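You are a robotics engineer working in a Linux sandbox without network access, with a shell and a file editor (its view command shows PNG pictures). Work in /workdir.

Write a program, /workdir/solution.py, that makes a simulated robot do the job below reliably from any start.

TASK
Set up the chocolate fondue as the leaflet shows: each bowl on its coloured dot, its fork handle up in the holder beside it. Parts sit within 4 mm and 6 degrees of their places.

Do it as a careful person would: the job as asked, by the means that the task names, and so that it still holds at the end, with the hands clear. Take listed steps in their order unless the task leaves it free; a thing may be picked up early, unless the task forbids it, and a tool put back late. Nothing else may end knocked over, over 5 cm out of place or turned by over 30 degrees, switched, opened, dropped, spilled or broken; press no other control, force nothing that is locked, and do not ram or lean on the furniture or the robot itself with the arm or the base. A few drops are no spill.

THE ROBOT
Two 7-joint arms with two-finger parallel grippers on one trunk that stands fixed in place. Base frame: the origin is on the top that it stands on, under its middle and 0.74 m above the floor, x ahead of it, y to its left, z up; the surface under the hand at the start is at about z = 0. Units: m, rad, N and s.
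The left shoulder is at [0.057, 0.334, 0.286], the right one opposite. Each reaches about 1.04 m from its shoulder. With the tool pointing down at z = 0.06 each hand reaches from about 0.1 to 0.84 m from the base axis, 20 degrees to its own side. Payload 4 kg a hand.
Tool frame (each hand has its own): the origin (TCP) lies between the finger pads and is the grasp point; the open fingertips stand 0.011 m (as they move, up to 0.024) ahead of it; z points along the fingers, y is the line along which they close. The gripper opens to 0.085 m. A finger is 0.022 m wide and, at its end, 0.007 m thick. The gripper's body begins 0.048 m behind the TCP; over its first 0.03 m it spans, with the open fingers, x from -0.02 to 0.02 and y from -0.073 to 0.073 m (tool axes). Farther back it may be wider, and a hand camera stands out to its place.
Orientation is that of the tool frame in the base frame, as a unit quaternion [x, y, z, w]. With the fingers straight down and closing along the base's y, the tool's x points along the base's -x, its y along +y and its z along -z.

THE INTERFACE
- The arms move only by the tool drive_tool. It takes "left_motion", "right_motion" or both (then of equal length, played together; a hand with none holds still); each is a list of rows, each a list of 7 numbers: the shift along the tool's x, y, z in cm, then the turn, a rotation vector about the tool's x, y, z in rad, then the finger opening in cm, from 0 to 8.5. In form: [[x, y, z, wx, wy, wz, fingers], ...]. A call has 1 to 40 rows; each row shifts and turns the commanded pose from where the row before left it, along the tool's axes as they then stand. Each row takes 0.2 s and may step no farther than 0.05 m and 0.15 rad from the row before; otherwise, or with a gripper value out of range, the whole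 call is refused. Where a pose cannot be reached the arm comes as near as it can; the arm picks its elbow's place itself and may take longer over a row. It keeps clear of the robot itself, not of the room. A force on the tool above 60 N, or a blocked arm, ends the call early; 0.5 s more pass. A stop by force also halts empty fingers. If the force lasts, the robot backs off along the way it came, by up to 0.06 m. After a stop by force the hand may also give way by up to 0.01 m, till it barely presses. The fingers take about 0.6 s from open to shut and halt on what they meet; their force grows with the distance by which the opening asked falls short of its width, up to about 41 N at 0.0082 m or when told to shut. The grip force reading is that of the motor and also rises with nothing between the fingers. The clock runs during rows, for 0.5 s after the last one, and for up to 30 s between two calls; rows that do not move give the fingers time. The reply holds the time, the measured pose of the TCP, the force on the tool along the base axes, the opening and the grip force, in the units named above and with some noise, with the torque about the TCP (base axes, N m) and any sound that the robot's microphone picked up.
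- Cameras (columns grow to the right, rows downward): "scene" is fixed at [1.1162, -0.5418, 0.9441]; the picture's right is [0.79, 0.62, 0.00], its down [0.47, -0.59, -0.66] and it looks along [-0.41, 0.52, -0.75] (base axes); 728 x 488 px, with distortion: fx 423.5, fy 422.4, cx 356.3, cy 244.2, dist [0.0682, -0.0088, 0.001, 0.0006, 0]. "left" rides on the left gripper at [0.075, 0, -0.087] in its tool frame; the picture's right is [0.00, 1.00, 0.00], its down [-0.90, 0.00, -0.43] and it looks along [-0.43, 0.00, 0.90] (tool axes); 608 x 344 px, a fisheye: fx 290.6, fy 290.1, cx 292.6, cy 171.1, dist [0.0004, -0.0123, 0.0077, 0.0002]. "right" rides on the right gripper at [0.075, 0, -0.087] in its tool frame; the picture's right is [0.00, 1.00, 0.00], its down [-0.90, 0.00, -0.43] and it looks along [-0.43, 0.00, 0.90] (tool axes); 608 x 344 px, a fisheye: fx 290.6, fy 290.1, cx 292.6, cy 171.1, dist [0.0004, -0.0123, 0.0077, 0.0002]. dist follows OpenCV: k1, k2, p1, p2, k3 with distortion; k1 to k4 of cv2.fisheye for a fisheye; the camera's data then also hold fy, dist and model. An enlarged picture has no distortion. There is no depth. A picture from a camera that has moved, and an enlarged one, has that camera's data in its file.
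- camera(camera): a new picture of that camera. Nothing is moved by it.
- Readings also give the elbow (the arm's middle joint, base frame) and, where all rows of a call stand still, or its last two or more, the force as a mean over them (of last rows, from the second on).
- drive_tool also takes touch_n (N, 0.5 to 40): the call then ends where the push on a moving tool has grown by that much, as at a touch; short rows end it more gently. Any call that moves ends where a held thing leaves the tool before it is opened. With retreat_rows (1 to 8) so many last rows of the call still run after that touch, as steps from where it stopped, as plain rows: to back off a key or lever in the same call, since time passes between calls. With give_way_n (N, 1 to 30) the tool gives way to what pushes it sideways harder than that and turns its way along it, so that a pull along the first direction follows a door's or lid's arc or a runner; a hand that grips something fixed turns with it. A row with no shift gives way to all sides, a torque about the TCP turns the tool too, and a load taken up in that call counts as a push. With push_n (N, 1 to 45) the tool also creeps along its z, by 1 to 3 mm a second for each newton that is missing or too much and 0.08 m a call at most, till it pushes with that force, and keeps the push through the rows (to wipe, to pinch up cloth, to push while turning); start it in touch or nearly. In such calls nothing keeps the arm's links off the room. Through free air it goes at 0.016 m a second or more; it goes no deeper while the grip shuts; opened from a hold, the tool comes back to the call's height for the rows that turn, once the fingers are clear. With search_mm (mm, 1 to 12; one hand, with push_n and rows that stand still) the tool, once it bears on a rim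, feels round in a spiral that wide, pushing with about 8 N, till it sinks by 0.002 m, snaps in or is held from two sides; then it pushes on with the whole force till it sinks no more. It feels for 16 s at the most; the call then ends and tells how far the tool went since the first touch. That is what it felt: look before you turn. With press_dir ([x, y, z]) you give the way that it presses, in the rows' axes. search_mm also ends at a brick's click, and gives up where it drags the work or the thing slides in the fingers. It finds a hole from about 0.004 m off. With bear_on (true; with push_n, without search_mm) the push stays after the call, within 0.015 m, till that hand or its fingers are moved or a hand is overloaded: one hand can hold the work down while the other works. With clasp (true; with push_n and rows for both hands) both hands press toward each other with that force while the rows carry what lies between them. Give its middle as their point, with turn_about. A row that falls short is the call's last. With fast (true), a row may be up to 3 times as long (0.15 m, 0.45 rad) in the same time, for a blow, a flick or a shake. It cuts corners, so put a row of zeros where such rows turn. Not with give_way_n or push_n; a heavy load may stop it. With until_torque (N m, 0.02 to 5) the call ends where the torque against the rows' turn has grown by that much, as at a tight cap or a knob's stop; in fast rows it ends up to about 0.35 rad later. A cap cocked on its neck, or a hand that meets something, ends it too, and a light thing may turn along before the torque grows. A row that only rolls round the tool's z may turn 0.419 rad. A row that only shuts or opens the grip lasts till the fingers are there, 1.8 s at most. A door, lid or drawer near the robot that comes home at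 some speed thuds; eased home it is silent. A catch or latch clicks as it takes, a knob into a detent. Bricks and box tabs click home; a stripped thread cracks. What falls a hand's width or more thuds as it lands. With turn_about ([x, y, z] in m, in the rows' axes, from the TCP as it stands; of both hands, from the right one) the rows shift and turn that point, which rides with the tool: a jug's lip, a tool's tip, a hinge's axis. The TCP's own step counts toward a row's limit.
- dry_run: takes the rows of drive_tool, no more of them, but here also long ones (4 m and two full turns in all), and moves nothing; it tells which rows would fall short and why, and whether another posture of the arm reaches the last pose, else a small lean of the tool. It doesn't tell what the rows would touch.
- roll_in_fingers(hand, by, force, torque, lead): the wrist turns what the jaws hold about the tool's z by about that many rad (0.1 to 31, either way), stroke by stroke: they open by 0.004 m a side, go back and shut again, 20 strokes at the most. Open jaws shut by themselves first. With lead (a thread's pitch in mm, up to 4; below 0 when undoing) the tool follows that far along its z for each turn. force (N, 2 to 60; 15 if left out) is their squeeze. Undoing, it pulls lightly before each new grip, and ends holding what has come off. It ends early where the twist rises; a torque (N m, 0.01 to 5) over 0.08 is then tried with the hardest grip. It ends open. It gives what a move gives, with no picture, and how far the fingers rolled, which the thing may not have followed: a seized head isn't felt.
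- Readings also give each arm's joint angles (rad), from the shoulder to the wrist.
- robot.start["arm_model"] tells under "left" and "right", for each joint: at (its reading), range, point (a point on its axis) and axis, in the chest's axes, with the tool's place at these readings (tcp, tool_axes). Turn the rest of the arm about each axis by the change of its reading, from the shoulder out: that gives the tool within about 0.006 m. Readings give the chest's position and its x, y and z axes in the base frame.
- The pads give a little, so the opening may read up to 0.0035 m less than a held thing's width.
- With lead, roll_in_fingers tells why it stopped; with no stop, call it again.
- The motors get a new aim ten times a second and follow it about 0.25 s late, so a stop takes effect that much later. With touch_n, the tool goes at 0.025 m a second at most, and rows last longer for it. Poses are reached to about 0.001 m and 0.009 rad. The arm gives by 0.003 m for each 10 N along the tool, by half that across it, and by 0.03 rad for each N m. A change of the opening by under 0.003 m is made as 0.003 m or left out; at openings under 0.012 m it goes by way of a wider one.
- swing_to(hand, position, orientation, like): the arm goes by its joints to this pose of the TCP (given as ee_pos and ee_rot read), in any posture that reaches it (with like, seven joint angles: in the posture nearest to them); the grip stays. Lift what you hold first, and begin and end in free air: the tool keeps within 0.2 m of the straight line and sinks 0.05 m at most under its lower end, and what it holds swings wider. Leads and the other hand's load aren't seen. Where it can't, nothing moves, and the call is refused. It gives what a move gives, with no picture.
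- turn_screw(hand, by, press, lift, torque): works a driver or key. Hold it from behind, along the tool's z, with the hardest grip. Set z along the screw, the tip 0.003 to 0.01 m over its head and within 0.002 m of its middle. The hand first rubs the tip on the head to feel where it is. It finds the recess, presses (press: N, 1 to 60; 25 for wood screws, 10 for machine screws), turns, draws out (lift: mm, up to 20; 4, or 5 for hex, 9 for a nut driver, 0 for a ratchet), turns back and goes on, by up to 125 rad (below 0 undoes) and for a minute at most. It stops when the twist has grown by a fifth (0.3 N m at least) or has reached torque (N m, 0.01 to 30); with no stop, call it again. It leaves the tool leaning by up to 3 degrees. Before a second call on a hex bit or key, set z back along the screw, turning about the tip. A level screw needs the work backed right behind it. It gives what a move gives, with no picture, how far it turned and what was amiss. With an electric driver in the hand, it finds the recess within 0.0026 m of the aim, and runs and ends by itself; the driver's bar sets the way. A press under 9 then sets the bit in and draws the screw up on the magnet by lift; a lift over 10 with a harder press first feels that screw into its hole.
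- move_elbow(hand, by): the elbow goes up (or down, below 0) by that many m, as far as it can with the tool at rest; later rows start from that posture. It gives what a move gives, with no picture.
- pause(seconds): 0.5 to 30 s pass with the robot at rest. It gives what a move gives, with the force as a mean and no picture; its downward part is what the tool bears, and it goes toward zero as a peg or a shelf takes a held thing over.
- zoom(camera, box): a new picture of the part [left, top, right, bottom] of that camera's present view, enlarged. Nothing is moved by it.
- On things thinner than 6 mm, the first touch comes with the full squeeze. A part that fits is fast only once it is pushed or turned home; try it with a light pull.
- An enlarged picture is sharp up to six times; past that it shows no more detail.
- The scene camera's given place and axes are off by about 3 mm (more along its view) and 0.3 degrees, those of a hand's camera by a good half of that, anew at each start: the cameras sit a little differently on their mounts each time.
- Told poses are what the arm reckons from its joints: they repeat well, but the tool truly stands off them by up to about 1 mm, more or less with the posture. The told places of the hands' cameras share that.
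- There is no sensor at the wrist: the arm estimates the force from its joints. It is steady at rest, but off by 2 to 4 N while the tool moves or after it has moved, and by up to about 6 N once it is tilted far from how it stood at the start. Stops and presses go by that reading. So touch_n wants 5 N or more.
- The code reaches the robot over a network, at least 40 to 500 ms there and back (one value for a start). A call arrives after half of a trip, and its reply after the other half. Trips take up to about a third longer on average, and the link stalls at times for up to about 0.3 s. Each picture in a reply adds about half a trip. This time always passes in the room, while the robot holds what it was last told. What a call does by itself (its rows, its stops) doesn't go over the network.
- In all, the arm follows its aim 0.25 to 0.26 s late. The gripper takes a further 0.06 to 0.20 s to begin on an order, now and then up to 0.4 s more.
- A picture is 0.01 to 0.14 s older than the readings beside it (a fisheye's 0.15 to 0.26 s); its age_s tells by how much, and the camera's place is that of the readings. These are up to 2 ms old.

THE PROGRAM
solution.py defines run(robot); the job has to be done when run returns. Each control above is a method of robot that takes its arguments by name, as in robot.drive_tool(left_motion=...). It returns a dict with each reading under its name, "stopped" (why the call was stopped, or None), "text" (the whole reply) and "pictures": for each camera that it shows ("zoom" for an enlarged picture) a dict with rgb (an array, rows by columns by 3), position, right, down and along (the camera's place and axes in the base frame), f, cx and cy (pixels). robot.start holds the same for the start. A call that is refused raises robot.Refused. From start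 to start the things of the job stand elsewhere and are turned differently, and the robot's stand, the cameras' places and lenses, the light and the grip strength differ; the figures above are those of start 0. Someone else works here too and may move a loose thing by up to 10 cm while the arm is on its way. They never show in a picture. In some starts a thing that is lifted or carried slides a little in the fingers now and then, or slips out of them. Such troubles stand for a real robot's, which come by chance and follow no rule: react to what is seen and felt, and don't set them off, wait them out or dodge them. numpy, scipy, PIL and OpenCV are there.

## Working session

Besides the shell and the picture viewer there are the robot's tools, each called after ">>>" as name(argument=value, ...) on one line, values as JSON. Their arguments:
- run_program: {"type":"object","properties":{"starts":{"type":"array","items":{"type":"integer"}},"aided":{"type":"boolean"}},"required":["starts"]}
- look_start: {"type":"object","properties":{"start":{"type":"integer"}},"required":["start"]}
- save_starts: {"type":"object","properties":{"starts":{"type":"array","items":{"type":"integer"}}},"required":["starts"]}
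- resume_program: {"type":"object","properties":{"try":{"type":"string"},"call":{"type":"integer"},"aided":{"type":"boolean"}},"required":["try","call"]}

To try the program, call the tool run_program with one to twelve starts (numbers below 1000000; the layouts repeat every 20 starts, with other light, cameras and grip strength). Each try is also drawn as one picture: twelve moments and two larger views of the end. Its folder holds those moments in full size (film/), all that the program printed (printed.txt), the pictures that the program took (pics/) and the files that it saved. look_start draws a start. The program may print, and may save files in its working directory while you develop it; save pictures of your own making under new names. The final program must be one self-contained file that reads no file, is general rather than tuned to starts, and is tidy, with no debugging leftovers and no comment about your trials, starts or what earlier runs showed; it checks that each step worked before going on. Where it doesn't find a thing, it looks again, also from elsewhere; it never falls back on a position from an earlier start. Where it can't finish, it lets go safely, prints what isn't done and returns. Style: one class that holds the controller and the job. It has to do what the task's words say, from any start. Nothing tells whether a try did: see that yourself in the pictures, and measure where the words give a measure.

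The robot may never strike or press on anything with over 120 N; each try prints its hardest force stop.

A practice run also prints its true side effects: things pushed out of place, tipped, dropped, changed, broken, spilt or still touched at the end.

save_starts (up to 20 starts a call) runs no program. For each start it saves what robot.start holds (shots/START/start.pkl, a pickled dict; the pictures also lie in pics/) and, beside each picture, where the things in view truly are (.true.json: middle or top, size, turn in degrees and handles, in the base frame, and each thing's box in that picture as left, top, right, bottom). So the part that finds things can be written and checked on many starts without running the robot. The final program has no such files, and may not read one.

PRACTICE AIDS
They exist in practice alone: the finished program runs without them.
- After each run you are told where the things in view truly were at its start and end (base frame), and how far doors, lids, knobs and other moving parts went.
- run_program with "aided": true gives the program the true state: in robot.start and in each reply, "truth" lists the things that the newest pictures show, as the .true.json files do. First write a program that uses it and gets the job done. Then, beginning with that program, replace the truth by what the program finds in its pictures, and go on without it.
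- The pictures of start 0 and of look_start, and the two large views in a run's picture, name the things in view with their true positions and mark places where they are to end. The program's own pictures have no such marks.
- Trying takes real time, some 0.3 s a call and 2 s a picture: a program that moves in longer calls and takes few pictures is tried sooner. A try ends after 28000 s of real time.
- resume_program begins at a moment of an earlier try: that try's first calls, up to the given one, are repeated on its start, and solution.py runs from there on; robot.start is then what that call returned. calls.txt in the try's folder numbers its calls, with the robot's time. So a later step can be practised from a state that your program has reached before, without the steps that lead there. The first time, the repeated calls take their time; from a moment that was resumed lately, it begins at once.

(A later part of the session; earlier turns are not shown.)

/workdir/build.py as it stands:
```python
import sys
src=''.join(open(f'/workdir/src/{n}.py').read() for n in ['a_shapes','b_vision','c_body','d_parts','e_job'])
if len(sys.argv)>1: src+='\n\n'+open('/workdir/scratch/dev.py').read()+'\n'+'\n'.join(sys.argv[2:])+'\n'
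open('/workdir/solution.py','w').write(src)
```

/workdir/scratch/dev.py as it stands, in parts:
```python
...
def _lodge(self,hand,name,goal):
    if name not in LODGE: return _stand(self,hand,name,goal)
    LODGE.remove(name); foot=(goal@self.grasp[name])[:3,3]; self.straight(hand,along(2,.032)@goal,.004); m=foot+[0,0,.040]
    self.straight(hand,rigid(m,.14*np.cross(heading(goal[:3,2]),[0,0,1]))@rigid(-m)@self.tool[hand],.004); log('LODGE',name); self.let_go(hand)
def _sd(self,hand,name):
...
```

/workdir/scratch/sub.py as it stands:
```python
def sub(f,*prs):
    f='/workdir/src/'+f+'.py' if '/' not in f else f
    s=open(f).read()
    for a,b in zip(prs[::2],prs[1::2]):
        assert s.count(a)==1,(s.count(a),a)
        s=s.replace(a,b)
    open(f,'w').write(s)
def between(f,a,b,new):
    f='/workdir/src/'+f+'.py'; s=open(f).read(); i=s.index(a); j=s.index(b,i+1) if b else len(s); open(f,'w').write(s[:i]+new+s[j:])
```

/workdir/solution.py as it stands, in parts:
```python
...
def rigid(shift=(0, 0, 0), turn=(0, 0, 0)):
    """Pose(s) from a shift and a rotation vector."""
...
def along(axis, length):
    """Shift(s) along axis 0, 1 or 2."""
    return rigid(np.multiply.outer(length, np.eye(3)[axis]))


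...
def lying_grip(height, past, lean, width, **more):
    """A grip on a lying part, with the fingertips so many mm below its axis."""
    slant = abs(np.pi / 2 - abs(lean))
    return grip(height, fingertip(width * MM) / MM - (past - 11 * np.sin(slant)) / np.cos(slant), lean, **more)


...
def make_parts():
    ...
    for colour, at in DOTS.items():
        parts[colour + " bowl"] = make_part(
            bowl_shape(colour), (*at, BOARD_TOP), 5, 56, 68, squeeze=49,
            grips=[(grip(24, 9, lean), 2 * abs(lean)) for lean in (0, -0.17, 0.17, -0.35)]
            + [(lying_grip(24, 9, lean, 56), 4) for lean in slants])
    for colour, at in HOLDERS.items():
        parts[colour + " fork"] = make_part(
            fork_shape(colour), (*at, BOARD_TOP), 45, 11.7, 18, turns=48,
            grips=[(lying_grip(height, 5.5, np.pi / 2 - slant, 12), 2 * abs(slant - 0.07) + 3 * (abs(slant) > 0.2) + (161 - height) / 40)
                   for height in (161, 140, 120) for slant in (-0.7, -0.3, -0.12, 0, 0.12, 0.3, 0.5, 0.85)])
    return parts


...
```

>>> run_program(starts=[515,1,4,12,17,19], aided=true)

```text
start 515: the program ran to its end; ended at 1160 s after 535 calls; force stops 0; side effects: none; picture: runs/038_start515/film.png
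truly, at the start (base frame, m): fondue board middle [0.58, -0.01, 0.032], turned 90.0 degrees; black leg middle [0.735, -0.302, 0.049], turned 103.0 degrees; black leg middle [0.725, -0.256, 0.049], turned 103.0 degrees; black leg middle [0.714, -0.211, 0.049], turned 103.0 degrees; pink tealight middle [0.602, -0.412, 0.013], turned -132.0 degrees; pot ring middle [0.616, -0.289, 0.01], turned 103.0 degrees; fondue pot middle [0.723, -0.395, 0.036], turned 103.0 degrees; red dip bowl middle [0.672, 0.43, 0.023], turned 86.0 degrees; red fondue fork middle [0.591, 0.294, 0.023], turned 86.0 degrees; green dip bowl middle [0.624, 0.37, 0.023], turned 86.0 degrees; green fondue fork middle [0.586, 0.234, 0.023], turned 86.0 degrees; yellow dip bowl middle [0.579, 0.438, 0.023], turned 86.0 degrees; yellow fondue fork middle [0.593, 0.324, 0.023], turned 86.0 degrees; blue dip bowl middle [0.531, 0.377, 0.023], turned 86.0 degrees; blue fondue fork middle [0.588, 0.264, 0.023], turned 86.0 degrees; fondue set leaflet middle [0.295, -0.06, 0.133], turned 99.0 degrees
truly, at the end (base frame, m): fondue board middle [0.58, -0.01, 0.032], turned 90.0 degrees; black leg middle [0.608, -0.058, 0.062], turned 102.0 degrees; black leg middle [0.525, -0.01, 0.062], turned 103.0 degrees; black leg middle [0.608, 0.038, 0.062], turned 102.0 degrees; pink tealight middle [0.581, -0.01, 0.026], turned -132.0 degrees; pot ring middle [0.573, -0.009, 0.098], turned 90.0 degrees; fondue pot middle [0.579, -0.008, 0.105], turned 104.0 degrees; red dip bowl middle [0.621, -0.122, 0.036], turned 69.0 degrees; red fondue fork middle [0.656, -0.083, 0.104], turned -12.0 degrees; green dip bowl middle [0.54, -0.122, 0.036], turned 85.0 degrees; green fondue fork middle [0.504, -0.083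, 0.104], turned -5.0 degrees; yellow dip bowl middle [0.54, 0.102, 0.036], turned 55.0 degrees; yellow fondue fork middle [0.504, 0.063, 0.104], turned 6.0 degrees; blue dip bowl middle [0.62, 0.103, 0.036], turned 131.0 degrees; blue fondue fork middle [0.656, 0.063, 0.104], turned 5.0 degrees; toy boat middle [0.5, -0.55, 0.018], turned 160.0 degrees
The fondue is set up.

start 1: the program ran to its end; ended at 1063 s after 493 calls; force stops 0; side effects: none; picture: runs/038_start1/film.png
truly, at the start (base frame, m): fondue board middle [0.48, -0.01, 0.032], turned 90.0 degrees; black leg middle [0.655, -0.308, 0.049], turned 92.0 degrees; black leg middle [0.654, -0.261, 0.049], turned 92.0 degrees; black leg middle [0.653, -0.214, 0.049], turned 92.0 degrees; pink tealight middle [0.536, -0.4, 0.013], turned 50.0 degrees; pot ring middle [0.533, -0.261, 0.01], turned -168.0 degrees; fondue pot middle [0.625, -0.397, 0.036], turned 92.0 degrees; red dip bowl middle [0.635, 0.431, 0.023], turned 88.0 degrees; red fondue fork middle [0.559, 0.292, 0.023], turned 88.0 degrees; green dip bowl middle [0.589, 0.369, 0.023], turned 88.0 degrees; green fondue fork middle [0.556, 0.232, 0.023], turned 88.0 degrees; yellow dip bowl middle [0.542, 0.435, 0.023], turned 88.0 degrees; yellow fondue fork middle [0.56, 0.322, 0.023], turned 88.0 degrees; blue dip bowl middle [0.497, 0.373, 0.023], turned 88.0 degrees; blue fondue fork middle [0.558, 0.262, 0.023], turned 88.0 degrees; fondue set leaflet middle [0.204, -0.058, 0.133], turned 90.0 degrees
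truly, at the end (base frame, m): fondue board middle [0.48, -0.01, 0.032], turned 90.0 degrees; black leg middle [0.424, -0.01, 0.062], turned 91.0 degrees; black leg middle [0.508, 0.039, 0.062], turned 92.0 degrees; black leg middle [0.508, -0.058, 0.062], turned 91.0 degrees; pink tealight middle [0.48, -0.01, 0.026], turned 50.0 degrees; pot ring middle [0.484, -0.016, 0.098], turned -150.0 degrees; fondue pot middle [0.48, -0.008, 0.105], turned 91.0 degrees; red dip bowl middle [0.52, -0.122, 0.036], turned 148.0 degrees; red fondue fork middle [0.555, -0.082, 0.104], turned -21.0 degrees; green dip bowl middle [0.44, -0.122, 0.036], turned 88.0 degrees; green fondue fork middle [0.404, -0.083, 0.104], turned -1.0 degrees; yellow dip bowl middle [0.44, 0.102, 0.036], turned 58.0 degrees; yellow fondue fork middle [0.402, 0.058, 0.104], turned -41.0 degrees; blue dip bowl middle [0.52, 0.102, 0.036], turned 73.0 degrees; blue fondue fork middle [0.555, 0.057, 0.104], turned -26.0 degrees; toy boat middle [0.4, -0.55, 0.018], turned 160.0 degrees
The fondue is set up.

start 4: the program ran to its end; ended at 1166 s after 512 calls; force stops 0; side effects: none; picture: runs/038_start4/film.png
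truly, at the start (base frame, m): fondue board middle [0.5, 0.045, 0.032], turned 85.0 degrees; black leg middle [0.692, -0.268, 0.049], turned 94.0 degrees; black leg middle [0.689, -0.221, 0.049], turned 94.0 degrees; black leg middle [0.686, -0.174, 0.049], turned 94.0 degrees; pink tealight middle [0.558, -0.364, 0.013], turned 94.0 degrees; pot ring middle [0.549, -0.222, 0.01], turned 27.0 degrees; fondue pot middle [0.664, -0.358, 0.036], turned 94.0 degrees; red dip bowl middle [0.672, 0.47, 0.023], turned 96.0 degrees; red fondue fork middle [0.616, 0.321, 0.023], turned 96.0 degrees; green dip bowl middle [0.636, 0.402, 0.023], turned 96.0 degrees; green fondue fork middle [0.622, 0.262, 0.023], turned 96.0 degrees; yellow dip bowl middle [0.579, 0.461, 0.023], turned 96.0 degrees; yellow fondue fork middle [0.613, 0.351, 0.023], turned 96.0 degrees; blue dip bowl middle [0.543, 0.393, 0.023], turned 96.0 degrees; blue fondue fork middle [0.619, 0.292, 0.023], turned 96.0 degrees; fondue set leaflet middle [0.254, -0.052, 0.133], turned 87.0 degrees
truly, at the end (base frame, m): fondue board middle [0.5, 0.045, 0.032], turned 85.0 degrees; black leg middle [0.445, 0.049, 0.062], turned 104.0 degrees; black leg middle [0.532, 0.091, 0.062], turned 84.0 degrees; black leg middle [0.524, -0.005, 0.062], turned 89.0 degrees; pink tealight middle [0.501, 0.044, 0.026], turned 88.0 degrees; pot ring middle [0.493, 0.045, 0.098], turned 86.0 degrees; fondue pot middle [0.502, 0.045, 0.105], turned 60.0 degrees; red dip bowl middle [0.531, -0.071, 0.036], turned 166.0 degrees; red fondue fork middle [0.569, -0.033, 0.104], turned -29.0 degrees; green dip bowl middle [0.452, -0.064, 0.036], turned 91.0 degrees; green fondue fork middle [0.419, -0.021, 0.104], turned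 0.0 degrees; yellow dip bowl middle [0.469, 0.16, 0.036], turned 46.0 degrees; yellow fondue fork middle [0.43, 0.118, 0.104], turned -13.0 degrees; blue dip bowl middle [0.549, 0.153, 0.036], turned 76.0 degrees; blue fondue fork middle [0.582, 0.107, 0.104], turned -7.0 degrees; toy boat middle [0.45, -0.5, 0.018], turned 160.0 degrees
The fondue is set up.

start 12: the program ran to its end; ended at 1433 s after 561 calls; force stops 0; side effects: none; picture: runs/038_start12/film.png
truly, at the start (base frame, m): fondue board middle [0.48, -0.01, 0.032], turned 90.0 degrees; black leg middle [0.639, -0.302, 0.049], turned 89.0 degrees; black leg middle [0.64, -0.255, 0.049], turned 89.0 degrees; black leg middle [0.641, -0.208, 0.049], turned 89.0 degrees; pink tealight middle [0.475, -0.356, 0.013], turned -41.0 degrees; pot ring middle [0.526, -0.26, 0.01], turned 89.0 degrees; fondue pot middle [0.604, -0.39, 0.036], turned 89.0 degrees; red dip bowl middle [0.571, 0.428, 0.023], turned 89.0 degrees; red fondue fork middle [0.497, 0.288, 0.023], turned 89.0 degrees; green dip bowl middle [0.526, 0.365, 0.023], turned 89.0 degrees; green fondue fork middle [0.495, 0.228, 0.023], turned 89.0 degrees; yellow dip bowl middle [0.478, 0.43, 0.023], turned 89.0 degrees; yellow fondue fork middle [0.498, 0.318, 0.023], turned 89.0 degrees; blue dip bowl middle [0.433, 0.367, 0.023], turned 89.0 degrees; blue fondue fork middle [0.496, 0.258, 0.023], turned 89.0 degrees; fork tray middle [0.501, 0.338, 0.012], turned 89.0 degrees
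truly, at the end (base frame, m): fondue board middle [0.48, -0.01, 0.032], turned 90.0 degrees; black leg middle [0.425, -0.01, 0.062], turned 89.0 degrees; black leg middle [0.508, 0.038, 0.062], turned 89.0 degrees; black leg middle [0.508, -0.058, 0.062], turned 89.0 degrees; pink tealight middle [0.48, -0.01, 0.026], turned -35.0 degrees; pot ring middle [0.473, -0.011, 0.098], turned 90.0 degrees; fondue pot middle [0.481, -0.009, 0.105], turned 60.0 degrees; red dip bowl middle [0.52, -0.122, 0.036], turned 148.0 degrees; red fondue fork middle [0.557, -0.077, 0.104], turned -26.0 degrees; green dip bowl middle [0.44, -0.122, 0.036], turned 89.0 degrees; green fondue fork middle [0.404, -0.083, 0.104], turned 4.0 degrees; yellow dip bowl middle [0.44, 0.102, 0.036], turned 59.0 degrees; yellow fondue fork middle [0.402, 0.058, 0.104], turned -50.0 degrees; blue dip bowl middle [0.52, 0.102, 0.036], turned 75.0 degrees; blue fondue fork middle [0.556, 0.062, 0.104], turned -5.0 degrees; fork tray middle [0.501, 0.339, 0.012], turned 89.0 degrees
The fondue is set up.

start 17: the program ran to its end; ended at 1055 s after 454 calls; force stops 0; side effects: none; picture: runs/038_start17/film.png
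truly, at the start (base frame, m): fondue board middle [0.508, 0.04, 0.032], turned 89.0 degrees; black leg middle [0.678, -0.259, 0.049], turned 89.0 degrees; black leg middle [0.679, -0.212, 0.049], turned 89.0 degrees; black leg middle [0.68, -0.165, 0.049], turned 89.0 degrees; pink tealight middle [0.54, -0.328, 0.013], turned 4.0 degrees; pot ring middle [0.565, -0.217, 0.01], turned 89.0 degrees; fondue pot middle [0.643, -0.359, 0.036], turned 44.0 degrees; red dip bowl middle [0.641, 0.47, 0.023], turned 88.0 degrees; red fondue fork middle [0.567, 0.33, 0.023], turned 89.0 degrees; green dip bowl middle [0.597, 0.407, 0.023], turned 88.0 degrees; green fondue fork middle [0.565, 0.27, 0.023], turned 89.0 degrees; yellow dip bowl middle [0.548, 0.472, 0.023], turned 88.0 degrees; yellow fondue fork middle [0.568, 0.36, 0.023], turned 89.0 degrees; blue dip bowl middle [0.504, 0.41, 0.023], turned 88.0 degrees; blue fondue fork middle [0.566, 0.3, 0.023], turned 89.0 degrees; fondue set leaflet middle [0.264, -0.022, 0.133], turned 99.0 degrees
truly, at the end (base frame, m): fondue board middle [0.508, 0.04, 0.032], turned 89.0 degrees; black leg middle [0.536, -0.008, 0.062], turned 88.0 degrees; black leg middle [0.537, 0.088, 0.062], turned 88.0 degrees; black leg middle [0.453, 0.041, 0.062], turned 88.0 degrees; pink tealight middle [0.509, 0.04, 0.026], turned 3.0 degrees; pot ring middle [0.501, 0.04, 0.098], turned 89.0 degrees; fondue pot middle [0.509, 0.041, 0.105], turned 45.0 degrees; red dip bowl middle [0.548, -0.072, 0.036], turned 73.0 degrees; red fondue fork middle [0.582, -0.033, 0.104], turned -24.0 degrees; green dip bowl middle [0.467, -0.071, 0.036], turned 88.0 degrees; green fondue fork middle [0.431, -0.032, 0.104], turned -8.0 degrees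; yellow dip bowl middle [0.47, 0.153, 0.036], turned 58.0 degrees; yellow fondue fork middle [0.432, 0.109, 0.104], turned -34.0 degrees; blue dip bowl middle [0.55, 0.152, 0.036], turned 73.0 degrees; blue fondue fork middle [0.585, 0.107, 0.104], turned -12.0 degrees; toy boat middle [0.45, -0.5, 0.018], turned 160.0 degrees
The fondue is set up.

start 19: the program ran to its end; ended at 1175 s after 530 calls; force stops 0; side effects: none; picture: runs/038_start19/film.png
truly, at the start (base frame, m): fondue board middle [0.579, -0.009, 0.032], turned -98.0 degrees; black leg middle [0.717, -0.316, 0.049], turned 99.0 degrees; black leg middle [0.71, -0.27, 0.049], turned 99.0 degrees; black leg middle [0.702, -0.224, 0.049], turned 99.0 degrees; pink tealight middle [0.595, -0.394, 0.013], turned 140.0 degrees; pot ring middle [0.599, -0.295, 0.01], turned 99.0 degrees; fondue pot middle [0.699, -0.408, 0.036], turned 99.0 degrees; red dip bowl middle [0.683, 0.425, 0.023], turned 80.0 degrees; red fondue fork middle [0.59, 0.296, 0.023], turned 81.0 degrees; green dip bowl middle [0.63, 0.369, 0.023], turned 80.0 degrees; green fondue fork middle [0.58, 0.237, 0.023], turned 81.0 degrees; yellow dip bowl middle [0.591, 0.44, 0.023], turned 80.0 degrees; yellow fondue fork middle [0.595, 0.326, 0.023], turned 81.0 degrees; blue dip bowl middle [0.538, 0.385, 0.023], turned 80.0 degrees; blue fondue fork middle [0.585, 0.267, 0.023], turned 81.0 degrees; fondue set leaflet middle [0.341, -0.085, 0.133], turned 88.0 degrees
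truly, at the end (base frame, m): fondue board middle [0.579, -0.009, 0.032], turned -98.0 degrees; black leg middle [0.634, -0.017, 0.062], turned 107.0 degrees; black leg middle [0.559, 0.043, 0.062], turned 105.0 degrees; black leg middle [0.545, -0.052, 0.062], turned 105.0 degrees; pink tealight middle [0.58, -0.009, 0.026], turned 149.0 degrees; pot ring middle [0.575, -0.015, 0.098], turned 142.0 degrees; fondue pot middle [0.58, -0.009, 0.105], turned 106.0 degrees; red dip bowl middle [0.556, 0.108, 0.036], turned 57.0 degrees; red fondue fork middle [0.514, 0.069, 0.104], turned -15.0 degrees; green dip bowl middle [0.635, 0.096, 0.036], turned 100.0 degrees; green fondue fork middle [0.665, 0.051, 0.104], turned -14.0 degrees; yellow dip bowl middle [0.603, -0.125, 0.036], turned 11.0 degrees; yellow fondue fork middle [0.644, -0.092, 0.104], turned 8.0 degrees; blue dip bowl middle [0.523, -0.114, 0.036], turned 122.0 degrees; blue fondue fork middle [0.494, -0.064, 0.104], turned -9.0 degrees; toy boat middle [0.5, -0.55, 0.018], turned 160.0 degrees
The fondue is set up.
```

```bash
cd /workdir; cp scratch/solution_037.py solution.py; cat scratch/k4.txt | cut -c1-220; cut -d']' -f1,3- scratch/k1.txt | cut -c1-160; for s in 515 1 4 12 17 19; do echo "== $s"; grep -E "PRINT|LODGE|SET_DOWN|FIND|TAKE .*fork|RIGHT_FORK|TEXT|REFUSED" runs/038_start$s/log.txt | sed -E "s/ +[0-9.]+ //;s/^[0-9.]+ //;s/PRINT .*doesn't stand in its place/nostand/;s/ fork//g" | cut -c1-70 | tr '\n' ';'; echo; done
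```

```text
6 l(0.4)-102r101l(0.4)-94r131l(0.6)-102l-102l(0.5)-116r146 ['The fondue is set up.'] []
7 l(0.5)-96r84l(0.5)-88l-81l(0.3)-96l-66l(0.2)-118l-88 ['The fondue is set up.'] []
9 l(0.6)-88r100l(0.5)-81r-58l(0.5)-81l-81l(0.4)-110l-118 ['The fondue is set up.'] ['noway right None 6', 'noway left None 6', 'noway right None 6']
10 l(0.6)-99r119l(0.5)-91r126l(0.4)-91r-24l(0.5)-129l-121 ['The fondue is set up.'] ['noway right None 6']
11 l(0.3)-91r21l(0.5)-84r-46l(0.3)-84l-61l(0.2)-106l-84 ['The fondue is set up.'] ['noway right None 6']
12 l(0.3)37r-53l(0.3)-98r120l(0.3)-90r0l(0.5)-105r150 ['The fondue is set up.'] ['noway right None 6', 'tight right None green fork']
13 l(0.6)-90r75l(0.5)-83r105l(0.2)-83l-15l(0.5)-105l-83 ['The fondue is set up.'] []
14 l(0.5)-98l52l(0.5)-98r135l(0.5)-90l-120l(0.5)-120l-128 ['The fondue is set up.'] []
16 l(0.4)-97r113l(0.2)-89r113l(0.5)-104l-67l(0.6)-119l-119 ['The fondue is set up.'] []
17 l(0.6)-99l-99l(0.4)-99l51l(0.3)-76l21l(0.4)-91l-121 ['The fondue is set up.'] []
18 l(0.4)-83r-38l(0.3)-83r-53l(0.6)-83l-83l(0.5)-105l-105 ['The fondue is set up.'] ['noway right None 6', 'noway right None 6']
19 l(0.4)-90r104l(0.3)-83r127l(0.3)-53l22l(0.5)-83l-83 ['The fondue is set up.'] []
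23 l(0.5)-128r135l(0.3)-128r-15l(0.5)-105l-105l(0.3)-120r22 ['The fondue is set up.'] ['tight right None blue fork', 'tight left None yellow fork']
28 l(0.6)-127r144l(0.5)-134l-119l(0.2)-104l-74l(0.6)-119l-119 ['The fondue is set up.'] []
23 board [0.4  0.08] ['The fondue is set up.'] []
28 board [0.4  0.09] ['The fondue is set up.'] []
0 board [ 0.55 -0.01] ['The fondue is set up.'] []
1 board [ 0.48 -0.01] ['The fondue is set up.'] []
2 board [0.5  0.04] ['The fondue is set up.'] []
4 board [0.5  0.04] ['The fondue is set up.'] []
5 board [ 0.47 -0.  ] ['The fondue is set up.'] []
6 board [ 0.46 -0.  ] ['The fondue is set up.'] []
7 board [0.53 0.04] ['The fondue is set up.'] []
9 board [ 0.58 -0.  ] ['The fondue is set up.'] []
10 board [ 0.47 -0.01] ['The fondue is set up.'] []
11 board [ 0.57 -0.01] ['The fondue is set up.'] []
12 board [ 0.48 -0.01] ['The fondue is set up.'] []
13 board [ 0.58 -0.01] ['The fondue is set up.'] []
14 board [0.4  0.03] ['The fondue is set up.'] ['tight left None None']
15 board [ 0.58 -0.01] ['The fondue is set up.'] []
16 board [ 0.48 -0.01] ['The fondue is set up.'] []
17 board [0.51 0.04] ['The fondue is set up.'] []
18 board [ 0.58 -0.01] ['The fondue is set up.'] []
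19 board [ 0.58 -0.01] ['The fondue is set up.'] ['tight left None None']
== 515
#0 FIND board;#274 TAKE red;#287 PRINT red: test set-down;#287 SET_DOWN left;#292 FIND red;#297 TAKE red;#339 TAKE green;#367 LODGE green;#375 nostand;#375 RIGHT_FORK green;#389 TAKE blue;#411 FIND board;#431 TAKE yellow;#459 LODGE yellow;#467 nostand;#467 RIGHT_FORK yellow;#490 nostand;#490 RIGHT_FORK yellow;#516 nostand;#516 RIGHT_FORK blue;#535 PRINT The fondue is set up.;
== 1
#0 FIND board;#246 TAKE red;#259 PRINT red: test set-down;#259 SET_DOWN left;#265 FIND red;#270 TAKE red;#309 TAKE green;#343 LODGE green;#351 nostand;#351 RIGHT_FORK green;#377 TAKE blue;#411 TAKE yellow;#433 LODGE yellow;#442 nostand;#442 RIGHT_FORK yellow;#459 nostand;#459 RIGHT_FORK yellow;#474 nostand;#474 RIGHT_FORK yellow;#493 PRINT The fondue is set up.;
== 4
#0 FIND board;#254 TAKE red;#268 PRINT red: test set-down;#268 SET_DOWN left;#274 FIND red;#279 TAKE red;#316 TAKE green;#351 LODGE green;#359 nostand;#359 RIGHT_FORK green;#379 TAKE blue;#413 nostand;#413 RIGHT_FORK blue;#433 nostand;#433 RIGHT_FORK blue;#446 TAKE yellow;#466 LODGE yellow;#485 nostand;#485 RIGHT_FORK yellow;#512 PRINT The fondue is set up.;
== 12
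#0 FIND board;#46 PRINT tealight: the tealight slipped out;#48 FIND tealight;#270 TAKE red;#284 PRINT red: test set-down;#284 SET_DOWN left;#294 FIND red;#299 TAKE red;#305 PRINT red: there is no room to grip the red;#305 FIND red;#309 TAKE red;#340 nostand;#340 RIGHT_FORK red;#357 TAKE green;#385 LODGE green;#393 nostand;#393 RIGHT_FORK green;#413 TAKE blue;#452 nostand;#452 RIGHT_FORK blue;#481 TAKE yellow;#502 LODGE yellow;#510 nostand;#510 RIGHT_FORK yellow;#527 nostand;#527 RIGHT_FORK yellow;#542 nostand;#542 RIGHT_FORK yellow;#561 PRINT The fondue is set up.;
== 17
#0 FIND board;#244 TAKE red;#258 PRINT red: test set-down;#258 SET_DOWN left;#263 FIND red;#268 TAKE red;#297 TAKE green;#319 LODGE green;#327 nostand;#327 RIGHT_FORK green;#343 nostand;#343 RIGHT_FORK green;#356 TAKE blue;#388 TAKE yellow;#409 LODGE yellow;#428 nostand;#428 RIGHT_FORK yellow;#454 PRINT The fondue is set up.;
== 19
#1 FIND board;#105 FIND leg 3;#156 PRINT ring: the ring slipped out;#158 FIND ring;#290 TAKE yellow;#309 LODGE yellow;#317 nostand;#317 RIGHT_FORK yellow;#331 TAKE blue;#379 nostand;#379 RIGHT_FORK blue;#394 TAKE green;#416 LODGE green;#436 nostand;#436 RIGHT_FORK green;#457 TAKE red;#470 PRINT red: test set-down;#470 SET_DOWN left;#478 FIND red;#483 TAKE red;#530 PRINT The fondue is set up.;
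```

```bash
cd /workdir; awk '/TAKE blue fork/{p=1} /TAKE yellow fork/{p=0} p' runs/038_start515/log.txt | grep -v "drive\|elbow\|swing" | cut -c1-150 | head -40; echo; awk '/SET_DOWN/{p=1} /STAND_FORK/{p=0} p' runs/038_start12/log.txt | grep -v "elbow\|swing\| m[0-9]* " | cut -c1-150 | head -70;  grep -h "holder" runs/038_*/log.txt | awk '{print $5,$6}' | sort | head -8 | tr '\n' ';'
```

```text
 822.9 #389 TAKE blue fork
 827.8 #391  plan left blue fork 0.015 3.5 1.6s (np.int64(24), np.int64(19))
 834.2 #394   m175 yellow fork [79] e0.86 p0.80 s0.95 d [0.7, 0.5, -0.1] [-0.0, 0.0, -0.2] err[0.7, -0.4, -0.5] tilt 90
 834.2 #394   m176 blue fork [79] e0.71 p0.80 s0.91 d [0.2, -0.1, -0.1] [0.0, 0.0, 0.1] err[0.8, -0.5, -0.9] tilt 90
 844.3 #400 PUT left blue fork
 871.2 #411   m177 board [80, 81] e0.18 p0.18 s0.14 d [1.4, 2.4, 0.1] [-0.0, 0.0, 0.0] err[-0.6, 0.5, -1.5] tilt 0
 871.2 #411 FIND board
 879.4 #415   m178 board [82, 83] e0.66 p0.57 s0.41 d [-3.7, 1.7, 0.2] [-0.0, -0.3, 0.1] err[1.0, -0.3, -0.4] tilt 0
 879.4 #415  spot board 0.8876413732361187 1.9s [581.2, -10.3, 0.1]
 879.4 #415   holder 80 e0.82 s0.99 [-3.4, -1.2, -1.0]
 879.4 #415   holder 81 e0.94 s0.99 [-1.0, 2.4, -0.7]
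 879.4 #415   m179 blue fork [80, 81] e0.80 p0.76 s0.66 d [0.7, 0.6, 0.7] [-0.4, -0.1, 0.0] err[0.6, -0.9, 1.9] tilt 0
 890.4 #419 STAND_FORK left blue fork
 894.6 #421    stopped: stopped in row 5 (left hand): the force on the tool changed by as much as was asked; the commanded pose now li
 907.0 #427 CHECK right blue fork
 916.7 #431   m180 board [84, 85] e0.28 p0.19 s0.15 d [-1.5, 1.9, -0.3] [-0.0, 0.0, 0.3] err[-0.5, 1.6, -0.7] tilt 0
 916.7 #431   holder 84 e0.78 s0.93 [-4.4, 0.3, -0.4]
 916.7 #431   holder 85 e0.88 s0.93 [-1.6, 2.4, -1.0]
 916.7 #431   m181 blue fork [84, 85] e0.78 p0.80 s0.95 d [-0.6, -3.4, 0.5] [-1.3, 0.6, 0.0] err[1.3, -0.8, 0.5] tilt 1
 916.7 #431  placed blue fork True 3.1mm 1.1deg TRUE 2.5mm 1deg
 916.7 #431 INSTALL yellow fork

 666.8 #284 SET_DOWN left
 670.0 #285    drive r 1  [423.0, -34.0, 198.0] err [-0.1, 0.1, 0.3] 0.003 w85.1 F [-2.7, 1.4, -1.5] 
 680.3 #290    drive r 1  [420.0, -420.0, 320.0] err [-0.1, 0.2, -0.1] 0.008 w85.1 F [-0.8, 0.2, -0.2] 
 696.3 #291    drive l 32  [235.0, -341.0, 80.0] err [-0.4, 0.0, 1.4] 0.006 w11.5 F [-0.5, -0.7, -1.2] [1.4, 1.1, 0.2, 0.7, -0.1, 1.3, 1.8]
 701.8 #292    stopped: stopped in row 23 (left hand): the force on the tool changed by as much as was asked; the commanded pose now l
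 701.8 #292    drive l 29 {'touch_n': 8} [236.0, -342.0, 26.0] err [1.1, -0.9, 25.5] 0.003 w11.5 F [-1.4, -2.5, 0.9] 
 703.7 #293    drive l 1  [237.0, -341.0, 26.0] err [0.1, 0.4, 0.0] 0.000 w18.5 F [-1.2, -2.7, 0.1] 
 705.9 #294    drive l 6  [236.0, -342.0, 70.0] err [-0.1, -0.3, 0.0] 0.000 w18.5 F [-0.4, -1.0, -2.6] 
 705.9 #294 INSTALL red fork
 705.9 #294 FIND red fork
 709.6 #295    drive l 13  [329.0, -288.0, 205.0] err [-0.3, 0.6, 0.1] 0.005 w18.5 F [-0.7, -1.0, -2.9] 
 711.3 #296    drive l 1  [329.0, -288.0, 205.0] err [-0.2, 0.0, -0.1] 0.007 w85.1 F [-0.5, -0.6, -2.4] 
 718.6 #298    drive l 28  [322.0, -299.0, 210.0] err [0.3, -0.4, 0.2] 0.003 w85.1 F [-1.3, -1.6, -0.8] [1.2, 1.0, 0.6, 0.7, -0.8, 1.6, -1.5]
 718.6 #299  spot red fork 1.1436955169070246 4.5s [400.2, -344.5, 4.1]
 718.6 #299 TAKE red fork
 725.1 #300  plan left red fork 0.015 3.5 0.3s None
 730.6 #301    drive l 21  [422.0, 420.0, 319.0] err [2.5, 0.0, -0.7] 0.004 w85.1 F [-1.6, -2.2, -1.6] [0.5, 0.2, 0.9, 1.7, -0.2, 1.4, -0.1]
 731.8 #302  plan right red fork 0.015 3.5 0.5s None
 733.5 #303  plan left red fork 0.015 inf 0.3s None
 733.5 #303  plan right red fork 0.015 inf 0.6s None
 735.5 #304  plan left red fork 0.005 inf 0.3s None
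 735.5 #304  plan right red fork 0.005 inf 0.5s None
 737.6 #305  plan left red fork 0.005 None 0.3s None
 737.6 #305  plan right red fork 0.005 None 0.5s None
 737.6 #305 PRINT red fork: there is no room to grip the red fork
 737.6 #305 INSTALL red fork
 737.6 #305 FIND red fork
 743.4 #306    drive l 20  [305.0, -286.0, 211.0] err [-0.3, -0.0, 0.9] 0.003 w85.1 F [-0.3, 0.4, -0.8] [1.3, 0.8, 0.5, 1.0, -0.7, 1.3, -1.8]
 748.8 #308    drive l 19  [244.0, -323.0, 218.0] err [-0.2, 0.6, -0.8] 0.010 w85.1 F [-0.4, -0.5, -1.3] [1.5, 0.9, 0.4, 0.9, -0.2, 1.3, -0.5]
 748.8 #309  spot red fork 1.2333930619198001 3.9s [400.9, -343.3, 6.6]
 748.8 #309 TAKE red fork
 748.8 #309  plan left red fork 0.015 3.5 1.0s (np.int64(24), np.int64(3))
 759.9 #310    drive l 23  [238.0, -342.0, 94.0] err [-1.0, 0.6, 0.3] 0.003 w85.1 F [-0.2, -1.2, -1.1] [1.3, 1.2, -0.2, 0.6, 0.2, 1.4, 1.8]
 762.5 #312    drive l 1  [238.0, -342.0, 94.0] err [-0.4, -0.2, -0.0] 0.003 w18.1 F [-0.2, -1.2, -1.1] 
 764.2 #313    drive l 4  [240.0, -342.0, 52.0] err [0.8, 0.7, -0.9] 0.003 w18.1 F [-0.2, -1.1, 0.4] 
 766.5 #314    drive l 7 {'touch_n': 9} [240.0, -343.0, 36.0] err [0.5, -0.5, 0.8] 0.003 w18.1 F [0.5, -1.0, -0.2] 
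 768.6 #315    drive l 6 {'touch_n': 9} [240.0, -342.0, 24.0] err [-0.2, 0.2, 1.0] 0.008 w18.1 F [1.1, -0.3, 1.6] 
 769.9 #316    drive l 1  [240.0, -343.0, 24.0] err [-0.1, -0.5, 0.1] 0.004 w11.5 F [0.7, -1.4, 1.6] 
 772.2 #317    drive l 7  [240.0, -343.0, 79.0] err [0.4, 0.2, -0.6] 0.002 w11.5 F [-0.7, -1.5, -2.2] 
 772.2 #317 PUT left red fork
 790.9 #318    drive l 33  [560.0, -63.0, 251.0] err [1.3, -0.6, -0.9] 0.008 w11.5 F [0.0, -1.6, -2.7] [-0.3, 1.2, -0.8, 1.4, -1.0, 1.0, 2.4]
 794.1 #319    drive r 11  [547.0, -126.0, 270.0] err [-0.3, 0.4, -0.9] 0.007 w85.1 F [-1.2, 0.7, 0.1] 
 801.6 #321    drive r 28  [423.0, -34.0, 197.0] err [0.3, 0.1, -0.4] 0.007 w85.1 F [-2.7, 1.4, -1.1] [1.1, 0.6, -0.2, 2.0, 1.3, 1.2, -2.6]
 801.6 #322   holder 68 e0.65 s0.99 [-0.5, 0.2, 0.1]
 801.6 #322   holder 69 e0.90 s0.86 [0.3, 0.4, 0.1]
 805.8 #323    drive l 7 {'touch_n': 8} [560.0, -62.0, 238.0] err [0.6, -1.1, 0.3] 0.005 w11.5 F [0.9, -1.1, -1.6] 
 807.5 #324    drive l 4 {'touch_n': 8} [560.0, -61.0, 231.0] err [-0.0, -0.2, -0.5] 0.005 w11.5 F [0.8, -1.2, -1.7] 
 809.1 #325    drive l 3 {'touch_n': 8} [560.0, -61.0, 228.0] err [-0.0, 0.2, 0.3] 0.005 w11.5 F [0.6, -0.8, -1.9] 
 813.1 #326    drive l 16 {'touch_n': 8} [559.0, -61.0, 186.0] err [-0.2, 0.0, -0.2] 0.005 w11.5 F [1.6, -0.4, -2.0] 
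e0.16 s0.12;e0.23 s0.26;e0.47 s0.99;e0.53 s0.99;e0.54 s0.89;e0.54 s0.92;e0.55 s0.47;e0.58 s0.54;
```

```bash
cd /workdir/scratch; cat > ed.py <<'E'
from sub import *
sub('d_parts','''            grips=[(lying_grip(height, 5.5, np.pi / 2 - slant, 12), 2 * abs(slant - 0.07) + 3 * (abs(slant) > 0.2) + (161 - height) / 40)
                   for height in (161, 140, 120) for slant in (-0.7, -0.3, -0.12, 0, 0.12, 0.3, 0.5, 0.85)])''',
'''            grips=[(lying_grip(height, past, np.pi / 2 - slant, 12), cost + 2 * abs(slant - 0.07) + 3 * (abs(slant) > 0.2))
                   for height, past, cost in ((161, 5.5, 0), (140, 5.5, 0.5), (120, 5.5, 1), (140, 2.5, 4))
                   for slant in (-0.7, -0.3, -0.12, 0, 0.12, 0.3, 0.5, 0.85)])''')
sub('/workdir/scratch/dev.py','along(2,.032)@goal','along(2,.034)@goal','rigid(m,.14*np','rigid(m,-.4*np')
E
python3 ed.py; cd ..; python3 build.py dev "LODGE=['red fork','green fork','yellow fork']; SETDOWN=['blue fork']; QUIET=True"; python3 -m py_compile solution.py
```

```text
(no output)
```

>>> run_program(starts=[2,9,12,14,23], aided=true)

```text
start 2: the program ran to its end; ended at 1430 s after 649 calls; force stops 0; side effects: none; picture: runs/039_start2/film.png
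truly, at the start (base frame, m): fondue board middle [0.505, 0.036, 0.032], turned 88.0 degrees; black leg middle [0.668, -0.265, 0.049], turned 87.0 degrees; black leg middle [0.67, -0.218, 0.049], turned 87.0 degrees; black leg middle [0.673, -0.171, 0.049], turned 87.0 degrees; pink tealight middle [0.523, -0.345, 0.013], turned 87.0 degrees; pot ring middle [0.556, -0.219, 0.01], turned 87.0 degrees; fondue pot middle [0.63, -0.351, 0.036], turned 87.0 degrees; red dip bowl middle [0.643, 0.459, 0.023], turned 93.0 degrees; red fondue fork middle [0.58, 0.313, 0.023], turned 93.0 degrees; green dip bowl middle [0.603, 0.393, 0.023], turned 93.0 degrees; green fondue fork middle [0.583, 0.253, 0.023], turned 93.0 degrees; yellow dip bowl middle [0.55, 0.454, 0.023], turned 93.0 degrees; yellow fondue fork middle [0.578, 0.343, 0.023], turned 93.0 degrees; blue dip bowl middle [0.511, 0.388, 0.023], turned 93.0 degrees; blue fondue fork middle [0.581, 0.283, 0.023], turned 93.0 degrees; fondue set leaflet middle [0.261, 0.028, 0.133], turned 84.0 degrees
truly, at the end (base frame, m): fondue board middle [0.505, 0.036, 0.032], turned 88.0 degrees; black leg middle [0.449, 0.038, 0.062], turned 85.0 degrees; black leg middle [0.534, 0.083, 0.062], turned 85.0 degrees; black leg middle [0.531, -0.013, 0.062], turned 85.0 degrees; pink tealight middle [0.505, 0.036, 0.026], turned 100.0 degrees; pot ring middle [0.497, 0.036, 0.098], turned 88.0 degrees; fondue pot middle [0.505, 0.035, 0.105], turned 114.0 degrees; red dip bowl middle [0.541, -0.078, 0.036], turned 75.0 degrees; red fondue fork middle [0.577, -0.034, 0.104], turned 27.0 degrees; green dip bowl middle [0.461, -0.074, 0.036], turned 91.0 degrees; green fondue fork middle [0.424, -0.029, 0.104], turned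 -137.0 degrees; yellow dip bowl middle [0.469, 0.149, 0.036], turned 91.0 degrees; yellow fondue fork middle [0.43, 0.105, 0.104], turned -17.0 degrees; blue dip bowl middle [0.549, 0.147, 0.036], turned 76.0 degrees; blue fondue fork middle [0.583, 0.1, 0.104], turned 2.0 degrees; toy boat middle [0.45, -0.5, 0.018], turned 160.0 degrees
The fondue is set up.

start 9: the program ran to its end; ended at 1970 s after 847 calls; force stops 0; side effects: none; picture: runs/039_start9/film.png
truly, at the start (base frame, m): fondue board middle [0.578, -0.001, 0.032], turned 92.0 degrees; black leg middle [0.735, -0.302, 0.049], turned 95.0 degrees; black leg middle [0.731, -0.255, 0.049], turned 95.0 degrees; black leg middle [0.727, -0.208, 0.049], turned 95.0 degrees; pink tealight middle [0.621, -0.41, 0.013], turned -96.0 degrees; pot ring middle [0.618, -0.272, 0.01], turned 95.0 degrees; fondue pot middle [0.709, -0.393, 0.036], turned 95.0 degrees; red dip bowl middle [0.673, 0.423, 0.023], turned 87.0 degrees; red fondue fork middle [0.595, 0.285, 0.023], turned 87.0 degrees; green dip bowl middle [0.627, 0.362, 0.023], turned 87.0 degrees; green fondue fork middle [0.591, 0.225, 0.023], turned 87.0 degrees; yellow dip bowl middle [0.58, 0.428, 0.023], turned 87.0 degrees; yellow fondue fork middle [0.596, 0.315, 0.023], turned 87.0 degrees; blue dip bowl middle [0.534, 0.367, 0.023], turned 87.0 degrees; blue fondue fork middle [0.593, 0.255, 0.023], turned 87.0 degrees; fondue set leaflet middle [0.3, -0.098, 0.133], turned 88.0 degrees
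truly, at the end (base frame, m): fondue board middle [0.578, -0.001, 0.032], turned 92.0 degrees; black leg middle [0.522, -0.003, 0.062], turned 94.0 degrees; black leg middle [0.607, -0.048, 0.062], turned 96.0 degrees; black leg middle [0.604, 0.049, 0.062], turned 98.0 degrees; pink tealight middle [0.579, -0.001, 0.026], turned -94.0 degrees; pot ring middle [0.571, -0.001, 0.098], turned 92.0 degrees; fondue pot middle [0.578, 0.0, 0.105], turned 112.0 degrees; red dip bowl middle [0.623, -0.111, 0.036], turned 90.0 degrees; red fondue fork middle [0.654, -0.065, 0.104], turned 42.0 degrees; green dip bowl middle [0.543, -0.114, 0.036], turned 89.0 degrees; green fondue fork middle [0.506, -0.076, 0.104], turned 19.0 degrees; yellow dip bowl middle [0.534, 0.11, 0.036], turned 59.0 degrees; yellow fondue fork middle [0.495, 0.068, 0.104], turned 14.0 degrees; blue dip bowl middle [0.614, 0.113, 0.036], turned 89.0 degrees; blue fondue fork middle [0.652, 0.075, 0.104], turned -11.0 degrees; toy boat middle [0.5, -0.55, 0.018], turned 160.0 degrees
Not done: yellow fork

start 12: the program ran to its end; ended at 1480 s after 595 calls; force stops 0; side effects: none; picture: runs/039_start12/film.png
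truly, at the start (base frame, m): fondue board middle [0.48, -0.01, 0.032], turned 90.0 degrees; black leg middle [0.639, -0.302, 0.049], turned 89.0 degrees; black leg middle [0.64, -0.255, 0.049], turned 89.0 degrees; black leg middle [0.641, -0.208, 0.049], turned 89.0 degrees; pink tealight middle [0.475, -0.356, 0.013], turned -41.0 degrees; pot ring middle [0.526, -0.26, 0.01], turned 89.0 degrees; fondue pot middle [0.604, -0.39, 0.036], turned 89.0 degrees; red dip bowl middle [0.571, 0.428, 0.023], turned 89.0 degrees; red fondue fork middle [0.497, 0.288, 0.023], turned 89.0 degrees; green dip bowl middle [0.526, 0.365, 0.023], turned 89.0 degrees; green fondue fork middle [0.495, 0.228, 0.023], turned 89.0 degrees; yellow dip bowl middle [0.478, 0.43, 0.023], turned 89.0 degrees; yellow fondue fork middle [0.498, 0.318, 0.023], turned 89.0 degrees; blue dip bowl middle [0.433, 0.367, 0.023], turned 89.0 degrees; blue fondue fork middle [0.496, 0.258, 0.023], turned 89.0 degrees; fork tray middle [0.501, 0.338, 0.012], turned 89.0 degrees
truly, at the end (base frame, m): fondue board middle [0.479, -0.011, 0.032], turned 91.0 degrees; black leg middle [0.506, 0.037, 0.062], turned 90.0 degrees; black leg middle [0.423, -0.012, 0.062], turned 93.0 degrees; black leg middle [0.507, -0.059, 0.062], turned 89.0 degrees; pink tealight middle [0.479, -0.011, 0.026], turned -40.0 degrees; pot ring middle [0.471, -0.012, 0.098], turned 91.0 degrees; fondue pot middle [0.48, -0.011, 0.105], turned 59.0 degrees; red dip bowl middle [0.52, -0.122, 0.036], turned 74.0 degrees; red fondue fork middle [0.556, -0.083, 0.104], turned 20.0 degrees; green dip bowl middle [0.44, -0.123, 0.036], turned -59.0 degrees; green fondue fork middle [0.402, -0.079, 0.104], turned 30.0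 degrees; yellow dip bowl middle [0.437, 0.1, 0.036], turned 59.0 degrees; yellow fondue fork middle [0.402, 0.061, 0.104], turned -4.0 degrees; blue dip bowl middle [0.517, 0.101, 0.036], turned 75.0 degrees; blue fondue fork middle [0.553, 0.058, 0.104], turned -22.0 degrees; toy boat middle [0.4, -0.55, 0.018], turned 160.0 degrees
The fondue is set up.

start 14: the program ran to its end; ended at 1544 s after 625 calls; force stops 0; side effects: none; picture: runs/039_start14/film.png
truly, at the start (base frame, m): fondue board middle [0.4, 0.033, 0.032], turned 90.0 degrees; black leg middle [0.575, -0.27, 0.049], turned 87.0 degrees; black leg middle [0.578, -0.223, 0.049], turned 87.0 degrees; black leg middle [0.58, -0.176, 0.049], turned 87.0 degrees; pink tealight middle [0.418, -0.359, 0.013], turned 51.0 degrees; pot ring middle [0.464, -0.223, 0.01], turned 87.0 degrees; fondue pot middle [0.538, -0.356, 0.036], turned 87.0 degrees; red dip bowl middle [0.581, 0.454, 0.023], turned 83.0 degrees; red fondue fork middle [0.493, 0.322, 0.023], turned 83.0 degrees; green dip bowl middle [0.53, 0.396, 0.023], turned 83.0 degrees; green fondue fork middle [0.486, 0.262, 0.023], turned 83.0 degrees; yellow dip bowl middle [0.489, 0.466, 0.023], turned 83.0 degrees; yellow fondue fork middle [0.497, 0.352, 0.023], turned 83.0 degrees; blue dip bowl middle [0.438, 0.408, 0.023], turned 83.0 degrees; blue fondue fork middle [0.489, 0.292, 0.023], turned 83.0 degrees; pot tray middle [0.497, -0.277, 0.013], turned 87.0 degrees
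truly, at the end (base frame, m): fondue board middle [0.402, 0.032, 0.032], turned 90.0 degrees; black leg middle [0.429, -0.016, 0.062], turned 87.0 degrees; black leg middle [0.43, 0.08, 0.062], turned 86.0 degrees; black leg middle [0.346, 0.032, 0.062], turned 102.0 degrees; pink tealight middle [0.402, 0.031, 0.026], turned 51.0 degrees; pot ring middle [0.394, 0.032, 0.098], turned 90.0 degrees; fondue pot middle [0.401, 0.031, 0.105], turned 118.0 degrees; red dip bowl middle [0.441, -0.08, 0.036], turned -14.0 degrees; red fondue fork middle [0.478, -0.041, 0.104], turned 17.0 degrees; green dip bowl middle [0.362, -0.08, 0.036], turned 83.0 degrees; green fondue fork middle [0.325, -0.036, 0.104], turned 12.0 degrees; yellow dip bowl middle [0.362, 0.144, 0.036], turned 157.0 degrees; yellow fondue fork middle [0.328, 0.104, 0.104], turned -51.0 degrees; blue dip bowl middle [0.442, 0.144, 0.036], turned -8.0 degrees; blue fondue fork middle [0.476, 0.099, 0.104], turned -34.0 degrees; toy boat middle [0.35, -0.5, 0.018], turned 160.0 degrees
The fondue is set up.

start 23: the program ran to its end; ended at 1741 s after 705 calls; force stops 0; side effects: none; picture: runs/039_start23/film.png
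truly, at the start (base frame, m): fondue board middle [0.403, 0.078, 0.032], turned 45.0 degrees; black leg middle [0.29, -0.219, 0.049], turned 46.0 degrees; black leg middle [0.322, -0.185, 0.049], turned 46.0 degrees; black leg middle [0.354, -0.15, 0.049], turned 46.0 degrees; pink tealight middle [0.138, -0.204, 0.013], turned 83.0 degrees; pot ring middle [0.235, -0.111, 0.01], turned 46.0 degrees; fondue pot middle [0.214, -0.283, 0.036], turned -152.0 degrees; red dip bowl middle [0.785, 0.275, 0.023], turned 38.0 degrees; red fondue fork middle [0.629, 0.242, 0.023], turned 39.0 degrees; green dip bowl middle [0.708, 0.269, 0.023], turned 38.0 degrees; green fondue fork middle [0.582, 0.205, 0.023], turned 39.0 degrees; yellow dip bowl middle [0.727, 0.348, 0.023], turned 38.0 degrees; yellow fondue fork middle [0.653, 0.261, 0.023], turned 39.0 degrees; blue dip bowl middle [0.65, 0.342, 0.023], turned 38.0 degrees; blue fondue fork middle [0.606, 0.224, 0.023], turned 39.0 degrees; pot tray middle [0.225, -0.174, 0.013], turned 47.0 degrees
truly, at the end (base frame, m): fondue board middle [0.4, 0.07, 0.032], turned 44.0 degrees; black leg middle [0.385, 0.017, 0.062], turned 46.0 degrees; black leg middle [0.361, 0.11, 0.062], turned 46.0 degrees; black leg middle [0.453, 0.084, 0.062], turned 46.0 degrees; pink tealight middle [0.4, 0.071, 0.026], turned 67.0 degrees; pot ring middle [0.395, 0.075, 0.098], turned 44.0 degrees; fondue pot middle [0.4, 0.07, 0.105], turned -137.0 degrees; red dip bowl middle [0.348, -0.036, 0.036], turned 53.0 degrees; red fondue fork middle [0.402, -0.03, 0.104], turned -175.0 degrees; green dip bowl middle [0.292, 0.021, 0.036], turned -128.0 degrees; green fondue fork middle [0.296, 0.074, 0.104], turned -22.0 degrees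; yellow dip bowl middle [0.452, 0.177, 0.036], turned 37.0 degrees; yellow fondue fork middle [0.397, 0.177, 0.104], turned 0.0 degrees; blue dip bowl middle [0.508, 0.12, 0.036], turned 38.0 degrees; blue fondue fork middle [0.501, 0.062, 0.104], turned -35.0 degrees; fondue set leaflet middle [0.219, 0.245, 0.133], turned 49.0 degrees
The fondue is set up.
```

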